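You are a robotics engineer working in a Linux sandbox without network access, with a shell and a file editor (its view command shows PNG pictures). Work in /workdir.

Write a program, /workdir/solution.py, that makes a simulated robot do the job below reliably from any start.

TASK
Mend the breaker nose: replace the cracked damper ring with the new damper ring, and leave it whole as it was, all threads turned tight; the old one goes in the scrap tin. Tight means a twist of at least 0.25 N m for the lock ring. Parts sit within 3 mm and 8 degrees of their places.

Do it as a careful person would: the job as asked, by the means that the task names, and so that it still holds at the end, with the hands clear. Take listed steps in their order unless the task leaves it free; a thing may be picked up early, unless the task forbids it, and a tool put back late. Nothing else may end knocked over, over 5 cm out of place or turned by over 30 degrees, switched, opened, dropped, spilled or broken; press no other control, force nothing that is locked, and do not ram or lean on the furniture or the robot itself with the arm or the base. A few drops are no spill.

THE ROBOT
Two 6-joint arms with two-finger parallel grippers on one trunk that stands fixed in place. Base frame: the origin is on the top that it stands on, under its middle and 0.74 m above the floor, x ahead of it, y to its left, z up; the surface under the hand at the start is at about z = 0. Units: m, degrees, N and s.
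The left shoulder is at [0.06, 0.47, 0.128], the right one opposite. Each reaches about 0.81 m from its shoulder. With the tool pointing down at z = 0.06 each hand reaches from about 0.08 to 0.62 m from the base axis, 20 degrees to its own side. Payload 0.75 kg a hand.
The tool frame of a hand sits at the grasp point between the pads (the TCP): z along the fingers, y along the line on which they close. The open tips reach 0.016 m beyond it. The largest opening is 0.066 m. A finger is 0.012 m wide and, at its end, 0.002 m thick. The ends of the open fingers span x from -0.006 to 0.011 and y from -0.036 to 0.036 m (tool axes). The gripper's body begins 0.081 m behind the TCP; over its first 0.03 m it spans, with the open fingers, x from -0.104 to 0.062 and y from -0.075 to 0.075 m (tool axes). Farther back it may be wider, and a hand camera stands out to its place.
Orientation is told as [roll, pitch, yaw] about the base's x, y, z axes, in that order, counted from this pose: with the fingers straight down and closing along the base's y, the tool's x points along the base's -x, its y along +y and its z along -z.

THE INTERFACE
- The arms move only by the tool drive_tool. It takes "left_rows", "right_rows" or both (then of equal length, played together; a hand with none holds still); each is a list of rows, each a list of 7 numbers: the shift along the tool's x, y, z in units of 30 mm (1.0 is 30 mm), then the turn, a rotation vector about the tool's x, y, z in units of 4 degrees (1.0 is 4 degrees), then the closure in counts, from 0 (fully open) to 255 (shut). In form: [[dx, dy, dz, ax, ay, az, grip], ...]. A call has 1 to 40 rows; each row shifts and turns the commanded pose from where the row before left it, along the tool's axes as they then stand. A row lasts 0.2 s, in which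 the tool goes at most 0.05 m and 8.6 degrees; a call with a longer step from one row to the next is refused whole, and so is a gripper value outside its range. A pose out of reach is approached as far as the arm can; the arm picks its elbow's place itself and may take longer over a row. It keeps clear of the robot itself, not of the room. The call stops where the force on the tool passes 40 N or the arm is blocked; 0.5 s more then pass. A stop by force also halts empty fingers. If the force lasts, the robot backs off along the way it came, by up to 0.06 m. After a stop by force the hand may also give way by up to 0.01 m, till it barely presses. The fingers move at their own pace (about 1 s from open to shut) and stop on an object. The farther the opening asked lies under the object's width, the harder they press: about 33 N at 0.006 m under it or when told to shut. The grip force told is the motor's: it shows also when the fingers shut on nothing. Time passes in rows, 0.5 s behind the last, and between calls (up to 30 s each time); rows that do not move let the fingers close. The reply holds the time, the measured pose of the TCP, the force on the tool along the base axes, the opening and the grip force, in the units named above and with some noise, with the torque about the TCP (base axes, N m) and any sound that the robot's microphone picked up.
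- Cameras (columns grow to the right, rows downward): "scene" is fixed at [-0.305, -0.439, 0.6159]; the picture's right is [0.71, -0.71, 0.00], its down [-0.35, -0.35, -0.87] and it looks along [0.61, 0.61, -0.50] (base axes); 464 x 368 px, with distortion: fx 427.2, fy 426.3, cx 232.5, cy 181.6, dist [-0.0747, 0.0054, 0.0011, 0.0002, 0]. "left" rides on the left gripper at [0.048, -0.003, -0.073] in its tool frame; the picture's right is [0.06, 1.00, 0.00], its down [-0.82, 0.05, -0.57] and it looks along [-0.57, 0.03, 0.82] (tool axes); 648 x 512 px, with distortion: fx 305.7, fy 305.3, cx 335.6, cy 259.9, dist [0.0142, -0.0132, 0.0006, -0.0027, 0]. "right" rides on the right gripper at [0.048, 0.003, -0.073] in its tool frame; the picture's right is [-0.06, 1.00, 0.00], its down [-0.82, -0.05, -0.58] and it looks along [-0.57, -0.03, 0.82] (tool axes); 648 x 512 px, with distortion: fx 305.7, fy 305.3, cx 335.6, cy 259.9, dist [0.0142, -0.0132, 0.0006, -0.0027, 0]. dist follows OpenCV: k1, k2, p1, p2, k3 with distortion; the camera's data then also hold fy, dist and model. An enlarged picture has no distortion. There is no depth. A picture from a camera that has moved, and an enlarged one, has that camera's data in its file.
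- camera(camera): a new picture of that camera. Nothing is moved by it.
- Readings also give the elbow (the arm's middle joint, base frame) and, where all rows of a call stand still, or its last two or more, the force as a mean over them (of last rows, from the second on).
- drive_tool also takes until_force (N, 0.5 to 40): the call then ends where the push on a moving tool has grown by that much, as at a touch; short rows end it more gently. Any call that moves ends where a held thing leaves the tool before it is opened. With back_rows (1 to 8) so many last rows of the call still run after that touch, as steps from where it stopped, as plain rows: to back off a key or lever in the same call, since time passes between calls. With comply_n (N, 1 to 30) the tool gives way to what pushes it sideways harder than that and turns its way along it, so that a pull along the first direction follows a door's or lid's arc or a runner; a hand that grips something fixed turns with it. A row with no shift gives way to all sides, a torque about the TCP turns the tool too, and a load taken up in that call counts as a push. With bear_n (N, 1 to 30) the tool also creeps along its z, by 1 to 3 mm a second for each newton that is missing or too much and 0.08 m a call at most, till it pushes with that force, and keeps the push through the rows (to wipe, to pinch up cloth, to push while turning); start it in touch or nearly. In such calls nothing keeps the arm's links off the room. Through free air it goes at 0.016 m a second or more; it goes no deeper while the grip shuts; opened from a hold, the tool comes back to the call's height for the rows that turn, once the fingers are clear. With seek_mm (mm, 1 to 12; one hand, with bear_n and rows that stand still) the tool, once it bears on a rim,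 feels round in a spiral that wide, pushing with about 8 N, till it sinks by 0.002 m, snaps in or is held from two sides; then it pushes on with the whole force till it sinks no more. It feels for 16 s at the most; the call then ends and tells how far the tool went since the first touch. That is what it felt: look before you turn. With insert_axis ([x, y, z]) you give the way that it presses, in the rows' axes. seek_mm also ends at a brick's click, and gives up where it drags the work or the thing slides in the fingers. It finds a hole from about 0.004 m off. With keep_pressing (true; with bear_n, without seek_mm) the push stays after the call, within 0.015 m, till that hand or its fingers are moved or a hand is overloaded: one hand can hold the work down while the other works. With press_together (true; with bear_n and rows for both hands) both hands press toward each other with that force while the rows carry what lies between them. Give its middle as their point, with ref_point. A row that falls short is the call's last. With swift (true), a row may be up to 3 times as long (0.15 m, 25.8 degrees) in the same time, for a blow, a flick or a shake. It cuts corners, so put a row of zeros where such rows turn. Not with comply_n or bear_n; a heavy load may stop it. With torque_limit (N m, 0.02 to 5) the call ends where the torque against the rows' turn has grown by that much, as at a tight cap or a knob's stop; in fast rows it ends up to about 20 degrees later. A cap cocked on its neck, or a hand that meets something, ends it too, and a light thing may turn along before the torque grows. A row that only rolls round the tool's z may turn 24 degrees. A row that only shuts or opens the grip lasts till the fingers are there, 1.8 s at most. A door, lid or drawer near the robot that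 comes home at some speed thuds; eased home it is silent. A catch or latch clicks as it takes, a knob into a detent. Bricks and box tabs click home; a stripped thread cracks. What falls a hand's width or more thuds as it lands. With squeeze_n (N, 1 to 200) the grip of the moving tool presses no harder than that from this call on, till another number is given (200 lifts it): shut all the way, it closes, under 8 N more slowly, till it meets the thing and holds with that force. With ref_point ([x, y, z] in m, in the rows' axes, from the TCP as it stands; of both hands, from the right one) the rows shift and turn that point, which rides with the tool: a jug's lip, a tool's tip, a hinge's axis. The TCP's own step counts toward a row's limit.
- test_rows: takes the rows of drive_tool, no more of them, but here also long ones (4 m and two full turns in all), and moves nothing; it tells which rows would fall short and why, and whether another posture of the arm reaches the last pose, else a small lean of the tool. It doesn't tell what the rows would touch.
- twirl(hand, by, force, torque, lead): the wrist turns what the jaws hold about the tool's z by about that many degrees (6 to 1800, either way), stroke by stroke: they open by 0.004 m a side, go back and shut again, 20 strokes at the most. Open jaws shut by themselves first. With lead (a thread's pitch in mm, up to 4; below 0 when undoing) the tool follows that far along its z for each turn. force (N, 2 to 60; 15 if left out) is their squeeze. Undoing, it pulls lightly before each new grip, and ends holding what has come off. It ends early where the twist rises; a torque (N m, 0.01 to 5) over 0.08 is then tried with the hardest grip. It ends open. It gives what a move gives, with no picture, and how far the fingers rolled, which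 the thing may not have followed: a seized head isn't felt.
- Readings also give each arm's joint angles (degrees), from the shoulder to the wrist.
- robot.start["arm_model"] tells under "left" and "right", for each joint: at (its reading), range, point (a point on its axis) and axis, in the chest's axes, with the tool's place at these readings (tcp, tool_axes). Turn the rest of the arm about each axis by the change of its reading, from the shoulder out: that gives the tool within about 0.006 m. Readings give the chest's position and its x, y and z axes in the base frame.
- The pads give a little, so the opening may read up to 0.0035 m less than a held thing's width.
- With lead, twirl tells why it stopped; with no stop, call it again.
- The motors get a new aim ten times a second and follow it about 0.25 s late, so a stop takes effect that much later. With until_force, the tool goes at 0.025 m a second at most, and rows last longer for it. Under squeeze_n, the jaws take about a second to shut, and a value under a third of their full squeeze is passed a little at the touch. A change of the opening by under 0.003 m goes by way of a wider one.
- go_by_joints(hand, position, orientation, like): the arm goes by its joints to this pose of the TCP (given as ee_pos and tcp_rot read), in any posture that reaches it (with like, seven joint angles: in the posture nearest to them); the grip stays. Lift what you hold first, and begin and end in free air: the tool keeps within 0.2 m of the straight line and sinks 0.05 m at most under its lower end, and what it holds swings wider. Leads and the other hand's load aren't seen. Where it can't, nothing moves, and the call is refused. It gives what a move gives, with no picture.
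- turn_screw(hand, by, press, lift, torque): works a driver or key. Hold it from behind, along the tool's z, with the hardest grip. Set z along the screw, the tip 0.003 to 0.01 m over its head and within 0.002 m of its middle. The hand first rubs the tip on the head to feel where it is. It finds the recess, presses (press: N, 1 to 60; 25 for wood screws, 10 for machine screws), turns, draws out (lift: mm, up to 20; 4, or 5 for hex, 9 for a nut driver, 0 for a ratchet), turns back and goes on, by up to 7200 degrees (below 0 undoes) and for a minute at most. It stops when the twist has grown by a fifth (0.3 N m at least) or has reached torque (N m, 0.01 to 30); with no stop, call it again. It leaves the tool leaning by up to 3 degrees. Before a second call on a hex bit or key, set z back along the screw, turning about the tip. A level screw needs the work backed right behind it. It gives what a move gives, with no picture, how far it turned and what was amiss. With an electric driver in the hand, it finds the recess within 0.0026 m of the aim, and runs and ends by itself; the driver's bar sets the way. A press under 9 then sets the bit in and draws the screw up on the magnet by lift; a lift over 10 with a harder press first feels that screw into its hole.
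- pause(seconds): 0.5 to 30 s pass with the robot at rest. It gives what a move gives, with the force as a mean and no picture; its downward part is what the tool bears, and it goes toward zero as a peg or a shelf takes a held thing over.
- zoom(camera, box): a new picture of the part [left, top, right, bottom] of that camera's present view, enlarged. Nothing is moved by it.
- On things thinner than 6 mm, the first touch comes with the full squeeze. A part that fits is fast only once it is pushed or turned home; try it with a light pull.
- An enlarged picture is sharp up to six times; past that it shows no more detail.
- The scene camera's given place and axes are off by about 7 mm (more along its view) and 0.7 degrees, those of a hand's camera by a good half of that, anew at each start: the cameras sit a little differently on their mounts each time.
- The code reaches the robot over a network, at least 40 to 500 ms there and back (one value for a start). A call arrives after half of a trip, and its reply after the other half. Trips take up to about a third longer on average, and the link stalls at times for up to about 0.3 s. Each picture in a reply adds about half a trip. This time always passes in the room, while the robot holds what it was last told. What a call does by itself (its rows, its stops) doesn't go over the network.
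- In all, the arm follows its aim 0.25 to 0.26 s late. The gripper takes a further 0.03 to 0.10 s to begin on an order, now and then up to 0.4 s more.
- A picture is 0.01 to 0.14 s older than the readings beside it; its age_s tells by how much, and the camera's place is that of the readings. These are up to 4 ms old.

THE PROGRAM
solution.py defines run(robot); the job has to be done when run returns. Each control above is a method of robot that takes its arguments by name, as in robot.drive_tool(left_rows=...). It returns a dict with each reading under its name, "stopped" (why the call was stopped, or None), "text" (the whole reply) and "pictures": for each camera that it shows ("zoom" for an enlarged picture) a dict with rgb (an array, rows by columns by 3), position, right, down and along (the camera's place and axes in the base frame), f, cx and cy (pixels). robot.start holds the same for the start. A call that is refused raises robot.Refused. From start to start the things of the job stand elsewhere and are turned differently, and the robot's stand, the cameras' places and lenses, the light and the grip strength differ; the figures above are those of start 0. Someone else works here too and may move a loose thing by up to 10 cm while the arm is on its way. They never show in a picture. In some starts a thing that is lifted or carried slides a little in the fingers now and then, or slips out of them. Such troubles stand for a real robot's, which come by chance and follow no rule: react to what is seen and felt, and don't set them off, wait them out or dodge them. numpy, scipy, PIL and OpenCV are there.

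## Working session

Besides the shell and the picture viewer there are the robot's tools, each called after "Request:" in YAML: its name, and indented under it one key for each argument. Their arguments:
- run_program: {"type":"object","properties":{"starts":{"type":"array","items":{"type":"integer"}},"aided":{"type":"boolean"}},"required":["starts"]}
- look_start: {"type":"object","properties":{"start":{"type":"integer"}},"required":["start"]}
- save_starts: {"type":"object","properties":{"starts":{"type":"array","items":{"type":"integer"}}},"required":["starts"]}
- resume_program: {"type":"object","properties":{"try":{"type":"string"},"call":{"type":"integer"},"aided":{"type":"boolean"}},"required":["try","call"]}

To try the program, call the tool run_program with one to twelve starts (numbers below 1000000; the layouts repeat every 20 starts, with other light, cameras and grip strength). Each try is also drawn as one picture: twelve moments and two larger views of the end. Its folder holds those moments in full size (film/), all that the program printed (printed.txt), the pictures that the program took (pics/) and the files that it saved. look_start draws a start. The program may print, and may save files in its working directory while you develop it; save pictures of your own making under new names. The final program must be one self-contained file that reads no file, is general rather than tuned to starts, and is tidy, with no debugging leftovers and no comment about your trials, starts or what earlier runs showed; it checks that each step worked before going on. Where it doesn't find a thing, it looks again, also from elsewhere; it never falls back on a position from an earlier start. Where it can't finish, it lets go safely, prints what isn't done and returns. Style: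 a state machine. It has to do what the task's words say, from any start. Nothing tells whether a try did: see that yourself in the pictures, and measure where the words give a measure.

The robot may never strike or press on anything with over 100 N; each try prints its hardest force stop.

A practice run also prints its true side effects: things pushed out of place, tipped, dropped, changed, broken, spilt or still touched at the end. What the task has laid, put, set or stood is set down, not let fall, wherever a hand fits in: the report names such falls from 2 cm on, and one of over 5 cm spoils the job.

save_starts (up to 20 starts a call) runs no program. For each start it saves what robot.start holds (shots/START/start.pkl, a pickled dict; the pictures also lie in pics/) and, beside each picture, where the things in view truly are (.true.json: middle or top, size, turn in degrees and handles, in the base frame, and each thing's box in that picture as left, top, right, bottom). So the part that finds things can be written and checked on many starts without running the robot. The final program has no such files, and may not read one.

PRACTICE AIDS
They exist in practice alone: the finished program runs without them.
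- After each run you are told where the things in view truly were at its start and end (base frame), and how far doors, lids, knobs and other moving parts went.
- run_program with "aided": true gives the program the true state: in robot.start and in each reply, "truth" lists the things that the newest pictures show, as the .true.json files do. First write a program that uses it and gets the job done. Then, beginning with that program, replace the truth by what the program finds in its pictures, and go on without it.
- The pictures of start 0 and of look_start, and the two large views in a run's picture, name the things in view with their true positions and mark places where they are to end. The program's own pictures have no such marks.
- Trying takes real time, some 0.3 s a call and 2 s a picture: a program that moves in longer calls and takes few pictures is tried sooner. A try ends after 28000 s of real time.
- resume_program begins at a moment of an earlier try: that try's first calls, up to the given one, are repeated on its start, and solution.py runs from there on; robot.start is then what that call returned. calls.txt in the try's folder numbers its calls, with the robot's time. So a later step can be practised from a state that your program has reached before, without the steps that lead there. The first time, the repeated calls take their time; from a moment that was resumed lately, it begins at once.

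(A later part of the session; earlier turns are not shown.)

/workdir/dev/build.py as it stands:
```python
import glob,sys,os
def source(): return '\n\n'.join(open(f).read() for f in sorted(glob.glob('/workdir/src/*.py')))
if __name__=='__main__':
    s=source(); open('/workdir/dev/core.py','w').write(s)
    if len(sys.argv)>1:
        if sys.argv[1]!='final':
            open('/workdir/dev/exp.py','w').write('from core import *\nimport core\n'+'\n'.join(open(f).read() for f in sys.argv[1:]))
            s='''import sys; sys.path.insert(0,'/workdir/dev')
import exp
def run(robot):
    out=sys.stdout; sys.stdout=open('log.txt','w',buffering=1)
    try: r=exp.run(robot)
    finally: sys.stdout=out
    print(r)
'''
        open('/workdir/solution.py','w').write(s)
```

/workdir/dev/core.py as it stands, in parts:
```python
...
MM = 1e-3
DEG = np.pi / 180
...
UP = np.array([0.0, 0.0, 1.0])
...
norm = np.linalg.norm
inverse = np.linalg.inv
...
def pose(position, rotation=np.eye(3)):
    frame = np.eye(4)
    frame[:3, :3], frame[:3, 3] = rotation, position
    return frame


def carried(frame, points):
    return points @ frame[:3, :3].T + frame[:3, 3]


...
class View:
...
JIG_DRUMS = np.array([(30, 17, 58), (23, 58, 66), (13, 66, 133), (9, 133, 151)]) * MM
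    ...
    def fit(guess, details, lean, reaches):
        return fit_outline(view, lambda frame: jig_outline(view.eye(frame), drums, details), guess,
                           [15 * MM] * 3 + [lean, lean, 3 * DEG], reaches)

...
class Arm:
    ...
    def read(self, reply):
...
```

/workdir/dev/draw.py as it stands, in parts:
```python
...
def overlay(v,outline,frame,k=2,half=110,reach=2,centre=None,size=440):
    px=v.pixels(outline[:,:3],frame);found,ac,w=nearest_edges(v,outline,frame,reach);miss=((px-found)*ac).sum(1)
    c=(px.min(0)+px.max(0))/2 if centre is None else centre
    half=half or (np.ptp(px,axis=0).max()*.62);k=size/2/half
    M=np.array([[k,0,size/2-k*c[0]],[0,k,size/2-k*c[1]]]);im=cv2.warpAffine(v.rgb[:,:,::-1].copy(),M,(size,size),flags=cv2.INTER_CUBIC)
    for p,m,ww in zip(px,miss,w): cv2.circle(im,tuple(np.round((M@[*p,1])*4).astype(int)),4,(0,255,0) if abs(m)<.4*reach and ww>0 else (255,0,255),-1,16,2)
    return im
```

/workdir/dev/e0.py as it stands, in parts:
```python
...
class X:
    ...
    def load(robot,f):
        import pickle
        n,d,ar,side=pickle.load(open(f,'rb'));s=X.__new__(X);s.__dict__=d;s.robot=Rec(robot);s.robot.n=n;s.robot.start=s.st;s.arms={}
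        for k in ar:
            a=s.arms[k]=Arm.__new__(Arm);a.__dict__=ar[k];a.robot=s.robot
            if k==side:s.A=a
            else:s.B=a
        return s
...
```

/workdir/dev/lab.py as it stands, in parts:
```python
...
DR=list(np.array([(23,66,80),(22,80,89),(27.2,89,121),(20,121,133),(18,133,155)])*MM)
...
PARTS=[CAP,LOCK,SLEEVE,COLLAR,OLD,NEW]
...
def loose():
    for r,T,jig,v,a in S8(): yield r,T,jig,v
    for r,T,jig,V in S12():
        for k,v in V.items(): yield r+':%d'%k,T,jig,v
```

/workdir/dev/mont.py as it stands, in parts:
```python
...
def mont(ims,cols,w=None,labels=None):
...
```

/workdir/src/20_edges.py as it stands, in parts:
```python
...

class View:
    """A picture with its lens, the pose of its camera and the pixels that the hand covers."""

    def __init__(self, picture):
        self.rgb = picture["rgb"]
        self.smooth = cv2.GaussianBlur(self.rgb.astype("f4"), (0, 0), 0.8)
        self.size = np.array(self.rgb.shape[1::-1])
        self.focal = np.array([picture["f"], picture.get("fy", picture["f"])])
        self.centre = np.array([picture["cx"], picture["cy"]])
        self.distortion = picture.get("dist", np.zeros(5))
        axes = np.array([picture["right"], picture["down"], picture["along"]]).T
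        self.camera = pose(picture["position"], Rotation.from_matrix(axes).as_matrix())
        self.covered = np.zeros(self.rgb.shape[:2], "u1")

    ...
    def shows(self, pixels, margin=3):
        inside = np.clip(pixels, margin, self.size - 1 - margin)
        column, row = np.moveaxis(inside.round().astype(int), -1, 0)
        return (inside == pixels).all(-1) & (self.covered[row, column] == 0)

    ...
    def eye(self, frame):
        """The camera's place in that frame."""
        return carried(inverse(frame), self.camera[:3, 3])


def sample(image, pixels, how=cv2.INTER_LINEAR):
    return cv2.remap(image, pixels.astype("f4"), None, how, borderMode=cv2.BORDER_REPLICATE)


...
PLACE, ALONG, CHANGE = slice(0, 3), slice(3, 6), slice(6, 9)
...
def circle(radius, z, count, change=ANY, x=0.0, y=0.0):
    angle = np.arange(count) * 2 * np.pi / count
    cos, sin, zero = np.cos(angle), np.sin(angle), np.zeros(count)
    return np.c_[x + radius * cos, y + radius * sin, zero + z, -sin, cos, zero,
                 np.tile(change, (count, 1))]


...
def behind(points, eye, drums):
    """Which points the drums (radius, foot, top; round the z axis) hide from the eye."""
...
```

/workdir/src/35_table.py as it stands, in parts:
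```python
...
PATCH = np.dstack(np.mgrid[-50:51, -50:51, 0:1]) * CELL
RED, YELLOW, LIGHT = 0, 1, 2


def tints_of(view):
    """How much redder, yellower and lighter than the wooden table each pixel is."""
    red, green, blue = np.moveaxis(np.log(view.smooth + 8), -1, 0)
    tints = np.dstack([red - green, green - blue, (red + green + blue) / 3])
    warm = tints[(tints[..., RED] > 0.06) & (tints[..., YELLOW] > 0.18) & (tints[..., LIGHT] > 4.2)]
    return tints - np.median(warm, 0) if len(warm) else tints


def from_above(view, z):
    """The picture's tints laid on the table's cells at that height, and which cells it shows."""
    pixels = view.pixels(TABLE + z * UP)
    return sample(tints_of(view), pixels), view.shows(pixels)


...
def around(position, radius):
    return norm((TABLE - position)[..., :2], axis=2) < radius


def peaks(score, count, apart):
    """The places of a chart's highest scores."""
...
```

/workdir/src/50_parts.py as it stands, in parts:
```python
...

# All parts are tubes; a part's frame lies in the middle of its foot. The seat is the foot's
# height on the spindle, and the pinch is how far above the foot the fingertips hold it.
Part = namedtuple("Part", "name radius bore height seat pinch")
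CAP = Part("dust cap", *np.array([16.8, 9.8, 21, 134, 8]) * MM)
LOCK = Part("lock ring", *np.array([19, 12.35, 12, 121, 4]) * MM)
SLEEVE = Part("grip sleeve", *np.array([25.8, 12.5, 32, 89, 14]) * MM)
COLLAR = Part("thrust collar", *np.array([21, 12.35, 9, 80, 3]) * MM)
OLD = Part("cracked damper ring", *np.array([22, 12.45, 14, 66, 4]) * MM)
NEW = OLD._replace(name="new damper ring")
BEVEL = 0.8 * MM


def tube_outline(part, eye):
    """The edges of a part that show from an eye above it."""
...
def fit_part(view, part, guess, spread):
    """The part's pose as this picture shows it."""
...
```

```bash
cd /workdir && python3 - <<'E'
s=open('src/50_parts.py').read()
i=s.index('# All parts');j=s.index('BEVEL =')
s=s[:i]+'''# All parts are tubes; a part's frame lies in the middle of its foot. The seat is the foot's
# height on the spindle, and the pinch is how far above the foot the fingertips hold it. The hue
# tells how much redder and yellower than the table it is, and by how much that may vary.
Part = namedtuple("Part", "name radius bore height seat pinch hue")
CAP = Part("dust cap", *np.array([16.8, 9.8, 21, 134, 8]) * MM, (0.7, -0.2, 0.2))
LOCK = Part("lock ring", *np.array([19, 12.35, 12, 121, 4]) * MM, (-0.16, -0.26, 0.11))
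SLEEVE = Part("grip sleeve", *np.array([25.8, 12.5, 32, 89, 14]) * MM, (-0.17, -0.28, 0.11))
COLLAR = Part("thrust collar", *np.array([21, 12.35, 9, 80, 3]) * MM, (0.02, 0.44, 0.2))
OLD = Part("cracked damper ring", *np.array([22, 12.45, 14, 66, 4]) * MM, (0.08, -0.03, 0.11))
NEW = OLD._replace(name="new damper ring", hue=(0.43, 0.37, 0.18))
'''+s[j:]+'''

def likeness(tints, part):
    return np.exp(-0.5 * (norm(tints[..., :2] - part.hue[:2], axis=-1) / part.hue[2]) ** 2)


def looks_like(view, part, frame):
    """Whether the part's top shows at that pose, in the part's colour."""
    pixels = view.pixels(circle((part.radius + part.bore) / 2, part.height, 36)[:, PLACE], frame)
    return np.mean(view.shows(pixels) & (likeness(sample(view.tints, pixels[None]), part) > 0.5)) > 0.5


def roundness(tints, radii):
    """How clearly edges run along circles of these radii round each cell."""
    along_x, along_y = np.gradient(tints, axis=(0, 1))
    grain = ((along_x + 1j * along_y) ** 2).sum(2)
    grain /= abs(grain) + 0.04 ** 2
    spokes = PATCH[..., 0] + 1j * PATCH[..., 1]
    rims = sum(np.exp(-0.5 * ((abs(spokes) - radius) / MM) ** 2) for radius in radii)
    stencil = rims / rims.sum() * np.exp(2j * np.angle(spokes))
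    return cv2.filter2D(grain.real, -1, stencil.real) + cv2.filter2D(grain.imag, -1, stencil.imag)


def find_part(view, part, region, floor=0.0):
    """The pose of the part, if it shows lying flat at that height in the region; else None."""
    tints, shown = from_above(view, floor + part.height)
    face = (abs(norm(PATCH, axis=2) - (part.radius + part.bore) / 2) < 2.5 * MM).astype("f4")
    alike = cv2.filter2D(likeness(tints, part) * shown, -1, face / face.sum())
    score = roundness(tints, (part.radius, part.bore)) * alike * region
    fits = [fit_part(view, part, pose(place + floor * UP), [1.2 * MM, 1.2 * MM, 0.7 * MM, DEG, DEG])
            for place in peaks(score - 0.15, 3, part.radius)]
    fits = [fit for fit in fits if fit.share > 0.55 and fit.count > 50 and looks_like(view, part, fit.frame)]
    return max(fits, key=lambda fit: fit.count) if fits else None
'''
open('src/50_parts.py','w').write(s)
s=open('src/35_table.py').read()
i=s.index('def tints_of');j=s.index('def from_above')
s=s[:i]+s[j:]
s=s.replace('tints_of(view)','view.tints').replace('RED, YELLOW, LIGHT = 0, 1, 2\n','')
open('src/35_table.py','w').write(s)
s=open('src/20_edges.py').read()
s=s.replace('''class View:''','''RED, YELLOW, LIGHT = 0, 1, 2


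def tints_of(rgb):
    """How much redder, yellower and lighter than the wooden table each pixel is."""
    red, green, blue = np.moveaxis(np.log(rgb + 8), -1, 0)
    tints = np.dstack([red - green, green - blue, (red + green + blue) / 3])
    warm = tints[(tints[..., RED] > 0.06) & (tints[..., YELLOW] > 0.18) & (tints[..., LIGHT] > 4.2)]
    return tints - np.median(warm, 0) if len(warm) else tints


class View:''').replace('''        self.size =''','''        self.tints = tints_of(self.smooth)
        self.size =''')
open('src/20_edges.py','w').write(s)
E
python3 dev/build.py; cd dev; cat > t8.py <<'E'
from lab import *
np.set_printoptions(precision=2)
ims=[];lab=[];D={p:[] for p in PARTS};t0=time.time();n=0
for i,(r,T,jig,v) in enumerate(loose()):
    if r[1]!=':' and i%2: continue
    for p in PARTS:
        t=T.get(p.name);vis=False;c=None
        if t and t['foot_top_z'][0]<.002:
            c=np.array(t['centre'])*[1,1,0];P=c+circle((p.radius+p.bore)/2,p.height,24)[:,:3];px=v.pixels(P)
            vis=v.shows(px).all() and not behind(carried(inverse(jig),P),v.eye(jig),[*JIG_DRUMS,*DR]).any()
        f=find_part(v,p,~around(jig[:3,3],.07));n+=1
        ok=f and c is not None and norm(f.frame[:3,3]-c)<.012
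        if ok: D[p].append([f.share,f.count,norm(f.frame[:3,3]-c)/MM])
        elif f: print('FALSE',r,p.name,'%.2f'%f.share,f.count,f.frame[:3,3]);ims.append(overlay(v,tube_outline(p,v.eye(f.frame)),f.frame,half=0,size=200));lab.append('F'+r+p.name[:3])
        elif vis: print('MISS',r,p.name,norm(v.eye(pose(c))));ims.append(overlay(v,tube_outline(p,v.eye(pose(c))),pose(c),half=0,size=200));lab.append('M'+r+p.name[:3])
for p in PARTS: print(p.name,len(D[p]),np.percentile(D[p],[0,10,50,90,100],axis=0).T.ravel())
print((time.time()-t0)/n)
cv2.imwrite('../v/a.png',mont(ims,9,None,lab))
E
python3 t8.py
```

```text
FALSE 8:129 lock ring 0.56 58 [ 0.55  0.28 -0.  ]
MISS 8:144 new damper ring 0.3851231302741848
MISS 8:221 new damper ring 0.4531797535031492
FALSE 2:3 dust cap 0.58 59 [0.46 0.11 0.  ]
FALSE 2:23 dust cap 0.56 61 [0.46 0.12 0.  ]
FALSE 2:30 dust cap 0.64 67 [0.13 0.04 0.  ]
MISS 2:153 grip sleeve 0.12618471279884452
MISS 2:216 dust cap 0.24013492541319298
FALSE 100:7 dust cap 0.55 54 [0.54 0.22 0.  ]
FALSE 100:13 dust cap 0.56 57 [ 0.52  0.01 -0.  ]
FALSE 100:13 grip sleeve 0.59 60 [0.51 0.01 0.  ]
FALSE 100:5 dust cap 0.57 63 [0.51 0.21 0.  ]
FALSE 100:5 lock ring 0.55 65 [ 0.51 -0.02  0.  ]
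FALSE 100:26 grip sleeve 0.61 63 [0.51 0.02 0.  ]
FALSE 100:18 lock ring 0.56 65 [ 0.51  0.05 -0.  ]
FALSE 103:18 lock ring 0.56 67 [ 0.46  0.02 -0.  ]
FALSE 103:18 grip sleeve 0.58 59 [ 0.45 -0.   -0.  ]
FALSE 105:20 dust cap 0.60 61 [ 0.37  0.21 -0.  ]
FALSE 110:18 grip sleeve 0.59 55 [0.46 0.03 0.  ]
FALSE 111:7 dust cap 0.56 57 [0.5  0.14 0.  ]
FALSE 111:26 grip sleeve 0.55 56 [ 0.49 -0.05  0.  ]
FALSE 113:18 grip sleeve 0.57 58 [ 0.52 -0.14  0.  ]
FALSE 114:13 grip sleeve 0.55 57 [ 0.42 -0.1  -0.  ]
FALSE 114:26 grip sleeve 0.56 57 [ 0.42 -0.1   0.  ]
FALSE 115:26 lock ring 0.58 69 [ 0.47 -0.04 -0.  ]
FALSE 118:7 cracked damper ring 0.55 60 [ 0.11 -0.03 -0.  ]
FALSE 119:13 dust cap 0.60 66 [ 0.41 -0.05  0.  ]
FALSE 119:26 dust cap 0.57 63 [ 0.41 -0.05  0.  ]
dust cap 47 [  0.7    0.77   0.8    0.93   0.96  56.    78.6   94.   107.4  111.     0.16   0.27   0.84   1.46   2.25]
lock ring 15 [  0.63   0.72   0.8    0.89   0.92  76.    82.    92.   103.2  110.     0.64   0.67   1.     1.13   1.36]
grip sleeve 9 [  0.7    0.71   0.83   0.85   0.86  63.    67.8   82.    98.4  100.     0.49   0.57   1.17   1.65   2.19]
thrust collar 7 [  0.73   0.77   0.89   0.95   0.95  63.    78.    97.   107.2  109.     0.7    0.71   0.84   1.1    1.11]
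cracked damper ring 5 [ 0.68  0.69  0.71  0.77  0.78 75.   77.   82.   84.   84.    0.3   0.61  1.16  3.07  3.15]
new damper ring 66 [  0.62   0.71   0.78   0.85   0.98  51.    75.    92.   100.5  117.     0.33   0.48   1.11   3.22   6.17]
0.12137700334379944
```

View /workdir/v/a.png

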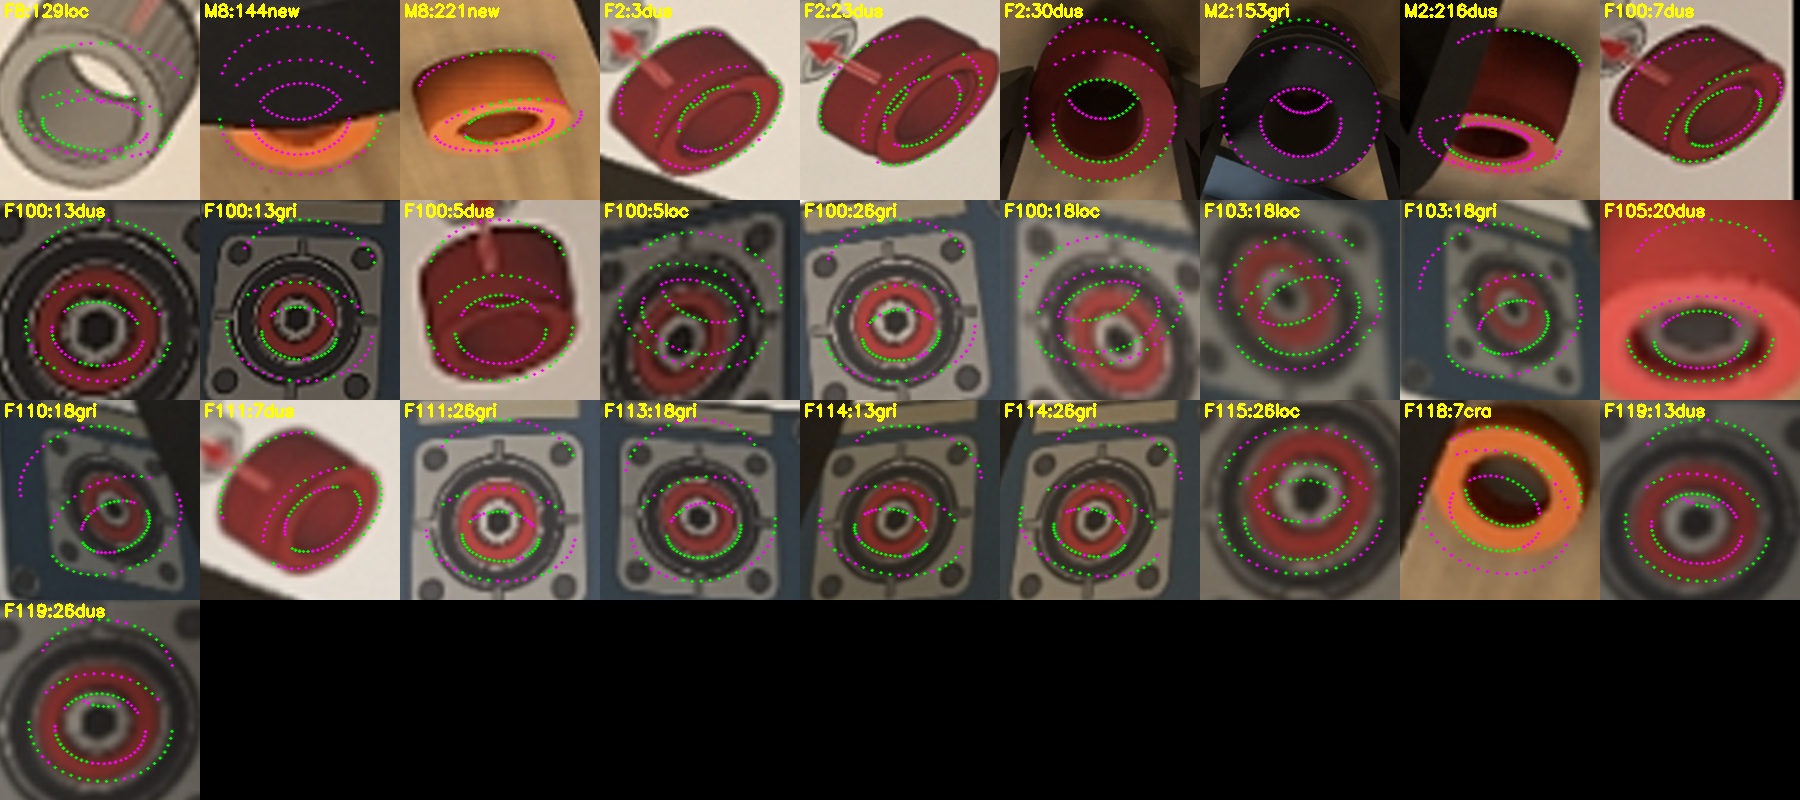

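```bash
cd /workdir/dev; cat e3.py; grep -n "def unscrew" -A28 e*.py | head -60; python3 - <<'E'
import json,glob,numpy as np
for s in range(20):
    T={}
    for f in glob.glob(f'/workdir/shots/{s}/pics/*.true.json'):
        d=json.load(open(f))
        for t in (d if isinstance(d,list) else d.get('things',d)):
            if 'centre' in t: T[t['name']]=t
    o=str(s)
    for n in('dust cap','new damper ring','scrap tin'):
        if n in T:
            c=np.array(T[n]['centre'][:2]);o+=' | %s L%.3f R%.3f'%(c,np.linalg.norm(c-[.06,.47]),np.linalg.norm(c-[.06,-.47]))
    print(o)
E
```

```text
def run(robot):
    x=X.load(robot,'/workdir/runs/008_start8/state_112.pkl');A=x.A;n=x.nose;y=x.yaw+150*DEG;part=LOCK
    def say(w,st=0): 
        F=A.tool@H;print(x.robot.n,w,(F[:3,3]-n)/MM,F[:2,2]/DEG,'j6 %.1f'%(A.joints[5]/DEG),A.reply[A.side+'_force'],A.reply[A.side+'_wrist_torque'][2],A.opening,x.extra())
    A.move(down(n,.17,y));H=held(x,part);at=lambda z:down(n,z+H[2,3]-.016,y,H[0,3])
    T=at(.158);A.move(T);A.settle(T,1*MM,3);say('over')
    say('in',A.move(at(.142),stride=.004));say('in',A.move(at(.119),stride=.004));x.side()
    A.grip(.05);x.side();x.save()
    for k in range(6):
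        T=down(n,.129-.001*k,y);A.settle(T);A.grip(0);say('shut');A.drive(A.rows_to(raised(A.command,-.008)))
        for j in range(3):
            st=A.drive(roll(A,100,10),torque_limit=.15);say('roll')
            if st:break
        r=x.robot.camera(camera=A.side);print([(t['name'][:4],t['yaw'],t['foot_top_z'][0]) for t in r['truth'] if t['name'][:4] in('lock','grip','thru')])
        if st and k>1:break
        A.grip(.05);A.drive(roll(A,-150,23));A.move(T)
    x.save()
    for j in range(22):
        st=A.drive(roll(A,2,2));say('roll')
        r=x.robot.camera(camera=A.side);print([(t['name'][:4],t['yaw'],t['foot_top_z'][0]) for t in r['truth'] if t['name'][:4] in('lock','grip')])
0 | [0.285 0.04 ] L0.485 R0.557 | [0.289 0.136] L0.405 R0.648 | [ 0.175 -0.059] L0.541 R0.427
1 | [ 0.235 -0.01 ] L0.511 R0.492 | [0.219 0.215] L0.301 R0.703 | [ 0.142 -0.137] L0.613 R0.343
2 | [0.235 0.04 ] L0.464 R0.539 | [0.277 0.255] L0.305 R0.757 | [ 0.151 -0.134] L0.611 R0.348
3 | [ 0.235 -0.01 ] L0.511 R0.492 | [0.32  0.098] L0.454 R0.625 | [ 0.227 -0.168] L0.659 R0.345
4 | [ 0.235 -0.01 ] L0.511 R0.492 | [0.266 0.086] L0.436 R0.593 | [ 0.193 -0.207] L0.690 R0.295
5 | [0.285 0.04 ] L0.485 R0.557 | [0.315 0.137] L0.419 R0.658 | [ 0.3   -0.105] L0.623 R0.437
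6 | [ 0.285 -0.01 ] L0.530 R0.512 | [0.211 0.12 ] L0.381 R0.609 | [ 0.198 -0.217] L0.701 R0.288
7 | [ 0.185 -0.01 ] L0.496 R0.477 | [0.095 0.196] L0.276 R0.667 | [ 0.165 -0.257] L0.735 R0.237
8 | [ 0.235 -0.01 ] L0.511 R0.492 | [0.306 0.186] L0.376 R0.701 | [ 0.186 -0.251] L0.732 R0.253
9 | [ 0.235 -0.01 ] L0.511 R0.492 | [0.303 0.08 ] L0.460 R0.601 | [ 0.184 -0.189] L0.671 R0.307
10 | [ 0.335 -0.01 ] L0.553 R0.536 | [0.326 0.128] L0.433 R0.654 | [ 0.445 -0.183] L0.758 R0.480
11 | [ 0.235 -0.01 ] L0.511 R0.492 | [0.071 0.117] L0.353 R0.587 | [ 0.248 -0.245] L0.739 R0.293
12 | [0.285 0.04 ] L0.485 R0.557 | [0.283 0.162] L0.380 R0.670 | [ 0.212 -0.148] L0.636 R0.356
13 | [ 0.285 -0.01 ] L0.530 R0.512 | [0.344 0.128] L0.445 R0.662 | [ 0.319 -0.171] L0.691 R0.396
14 | [0.185 0.04 ] L0.448 R0.525 | [ 0.247 -0.048] L0.551 R0.462 | [ 0.136 -0.202] L0.676 R0.279
15 | [ 0.235 -0.01 ] L0.511 R0.492 | [0.147 0.024] L0.454 R0.502 | [ 0.275 -0.226] L0.728 R0.325
16 | [0.285 0.04 ] L0.485 R0.557 | [0.295 0.205] L0.354 R0.715 | [ 0.233 -0.143] L0.637 R0.370
17 | [ 0.235 -0.01 ] L0.511 R0.492 | [0.113 0.086] L0.388 R0.559 | [ 0.182 -0.2  ] L0.681 R0.296
18 | [ 0.235 -0.01 ] L0.511 R0.492 | [ 0.114 -0.018] L0.491 R0.455 | [ 0.174 -0.243] L0.722 R0.254
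19 | [ 0.235 -0.01 ] L0.511 R0.492 | [ 0.212 -0.129] L0.618 R0.373 | [ 0.192 -0.255] L0.737 R0.252
```

```bash
cd /workdir; sed -n 1,60p dev/e1.py | cut -c1-220; ls runs/011_start8; cut -c1-170 runs/011_start8/log.txt | tail -50
```

```text
def run(robot):
    x=X(robot);x.begin();A=x.A;n=x.nose;y=x.yaw;sg=-x.sg
    spots=[n+[-.1,.0,0],n+[-.1,.085*sg,0],n+[-.02,.11*sg,0],n+[.06,.11*sg,0],n+[.1,.19*sg,0]]
    if sg>0: spots[4]=n+[-.1,.17,0]
    x.spots=spots
    for (name,foot,zg),sp in zip([('cap',.134,.141),('lock',.126,.124),('sleeve',.089,.104),('collar',.080,.0825),('damper',.066,.070)],spots):
        xo=0 if name=='lock' else .002
        y=x.yaw-(150*DEG if name=='lock' else 0)
        A.grip(.066);T=down(n,.165,y,xo);A.move(T);x.sight();x.zoom();x.side()
        T=down(n,zg,y,xo);x.say(name+' down',A.move(raised(T,.006)));x.sight();x.say('settled',A.settle(T))
        x.say('shut',A.grip(0));A.look();x.side()
        if name=='lock':
            x.save();off=False
            for k in range(6):
                for j in range(3):
                    x.say('roll',A.drive(roll(A,-100,15)))
                    z=A.tool[2,3];c=A.command
                    x.say('pull',A.drive(A.rows_to(raised(c,.018),.006)))
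                    if A.tool[2,3]>z+.005: off=True;break
                    A.drive(A.rows_to(c))
                x.side()
                if off:break
                A.grip(.052);x.say('back',A.drive(roll(A,300,23)));x.sight();T=down(n,zg+.001*(k+1),y);x.say('settled',A.settle(T));x.say('shut',A.grip(0))
            y=bearing(-A.tool[:,0])
            if not off:return
        z=carried(A.tool,FINGERTIPS)[2]
        while z<zg+.165-foot:
            z+=.015;st=A.move(down(n,z,y,xo),stride=.005);x.say('up',st)
            if st:return
        if name=='lock': x.lockyaw=y;y=x.yaw;A.move(down(n,z,y))
        A.look();x.zoom();x.side();x.save()
        h=max(zg-foot,.002)
        A.move(down(sp,z,y,xo),down(sp,h+.02,y,xo));A.look();x.zoom()
        x.say('set',A.move(down(sp,h-.004,y,xo),stride=.005));A.look()
        A.grip(.066);A.move(down(sp,.05,y,xo));A.look();x.zoom();A.move(down(sp,.18,y,xo));x.drums.pop()
    T=down(n,.17,y);A.move(T);x.sight();x.zoom();x.side();x.side(n+[0,0,.08])
    u=np.array([np.cos(y),np.sin(y),0]);A.move(down(n-.07*u,.16,y));x.sight();x.zoom();x.save()
calls.txt
film
film.png
log.pkl
log.txt
pics
printed.txt
solution.py
state_121.pkl
state_168.pkl
[('thru', -90.0, 0.08), ('grip', -90.0, 0.089), ('lock', -146.0, 0.122)]
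164 shut [ -1.1  -0.5 119.2] [ 0.3 -0.2] j6 -152.0 [-4.6, -11.4, -3.3] 0.0 0.0368 []
166 roll [ -0.    2.6 118.8] [-0.4 -1.7] j6 -52.7 [1.9, 8.3, 6.1] 0.05 0.0368 []
167 roll [  1.5   1.3 118.3] [-0.8 -1.4] j6 40.7 [-3.7, -7.5, 0.0] -0.41 0.0371 ['stopped in row 10 (right hand): the torque grew by the amount asked; the commanded pose 
[('thru', -90.0, 0.08), ('grip', -90.0, 0.089), ('lock', 20.0, 0.121)]
SAVED 168
169 roll [  1.4   1.2 118.3] [-0.6 -1.3] j6 40.4 [-0.7, -4.6, 0.2] 0.16 0.0367 []
[('grip', -90.0, 0.089), ('lock', 20.0, 0.121)]
171 roll [  1.3   1.1 118.3] [-0.8 -1.2] j6 41.3 [-3.4, -11.9, -1.3] 0.46 0.0366 []
[('grip', -90.0, 0.089), ('lock', 20.0, 0.121)]
173 roll [  1.3   1.1 118.4] [-0.8 -1.2] j6 42.9 [-1.3, -1.9, 0.6] 0.49 0.0366 []
[('grip', -90.0, 0.089), ('lock', 19.0, 0.121)]
175 roll [  1.4   1.1 118.4] [-0.8 -1.2] j6 44.4 [-0.2, -1.3, 0.1] 0.55 0.0366 []
[('grip', -90.0, 0.089), ('lock', 19.0, 0.121)]
177 roll [  1.4   1.2 118.4] [-0.8 -1.2] j6 46.8 [-0.8, -1.4, -0.7] 0.44 0.0365 []
[('grip', -90.0, 0.089), ('lock', 19.0, 0.121)]
179 roll [  1.8   1.1 118.4] [-1.  -1.2] j6 48.9 [1.1, 2.7, 2.0] 0.43 0.0366 []
[('grip', -90.0, 0.089), ('lock', 19.0, 0.121)]
181 roll [  1.9   1.1 118.4] [-1.  -1.1] j6 51.1 [0.4, 3.8, 3.7] 0.32 0.0366 []
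[('grip', -90.0, 0.089), ('lock', 19.0, 0.121)]
183 roll [  2.    1.1 118.4] [-0.9 -1.2] j6 53.2 [0.1, -1.0, 0.4] 0.4 0.0366 []
[('grip', -90.0, 0.089), ('lock', 19.0, 0.121)]
185 roll [  1.9   1.  118.4] [-0.9 -1.2] j6 54.8 [-1.7, -3.0, -0.2] 0.54 0.0367 []
[('grip', -90.0, 0.089), ('lock', 18.0, 0.121)]
187 roll [  1.3   0.9 118.3] [-0.8 -1.1] j6 56.7 [0.5, 1.2, 2.4] 0.6 0.0367 []
[('grip', -90.0, 0.089), ('lock', 18.0, 0.121)]
189 roll [  0.9   0.8 118.4] [-0.7 -1. ] j6 58.5 [0.1, 1.1, 2.5] 0.58 0.0367 []
[('grip', -90.0, 0.089), ('lock', 18.0, 0.121)]
191 roll [  0.5   0.7 118.5] [-0.9 -1. ] j6 60.4 [4.7, 14.6, 11.2] 0.6 0.0369 []
[('grip', -90.0, 0.089), ('lock', 18.0, 0.121)]
193 roll [ -0.6   0.7 118.3] [-0.6 -1. ] j6 62.6 [-2.5, -5.1, -0.5] 0.54 0.0369 []
[('grip', -90.0, 0.089), ('lock', 18.0, 0.121)]
195 roll [ -1.    0.9 118.5] [-0.8 -1. ] j6 65.1 [1.7, 6.5, 6.4] 0.4 0.0367 []
[('grip', -90.0, 0.089), ('lock', 17.0, 0.121)]
197 roll [ -1.6   0.8 118.3] [-0.6 -1. ] j6 67.1 [-0.7, 4.7, 6.1] 0.37 0.0366 []
[('grip', -90.0, 0.089), ('lock', 17.0, 0.121)]
199 roll [ -2.5   1.1 118.3] [-0.6 -0.9] j6 69.1 [-1.4, 2.5, 4.0] 0.38 0.0366 []
[('grip', -90.0, 0.089), ('lock', 17.0, 0.121)]
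201 roll [ -3.    1.1 118.3] [-0.7 -0.9] j6 71.0 [0.9, 7.2, 6.2] 0.46 0.0364 []
[('grip', -90.0, 0.089), ('lock', 17.0, 0.121)]
203 roll [ -3.3   1.4 118.3] [-0.6 -1.1] j6 72.8 [-1.2, 4.5, 4.5] 0.45 0.0364 []
[('grip', -90.0, 0.089), ('lock', 17.0, 0.121)]
205 roll [ -4.3   1.4 118.5] [-0.5 -1. ] j6 75.6 [-3.6, -2.7, -0.2] 0.28 0.0362 []
[('grip', -90.0, 0.089), ('lock', 17.0, 0.121)]
207 roll [ -4.6   1.5 118.5] [-0.4 -1. ] j6 76.8 [-1.4, 1.9, 3.7] 0.36 0.036 []
[('grip', -90.0, 0.089), ('lock', 17.0, 0.121)]
209 roll [ -5.1   2.  118.4] [-0.3 -1.1] j6 79.5 [-0.6, 6.2, 5.1] 0.38 0.0358 []
[('grip', -90.0, 0.089), ('lock', 17.0, 0.121)]
211 roll [ -5.6   2.4 118.4] [-0.2 -1.2] j6 81.3 [-1.9, 6.9, 4.8] 0.32 0.0354 []
[('grip', -90.0, 0.089), ('lock', 16.0, 0.121)]
```

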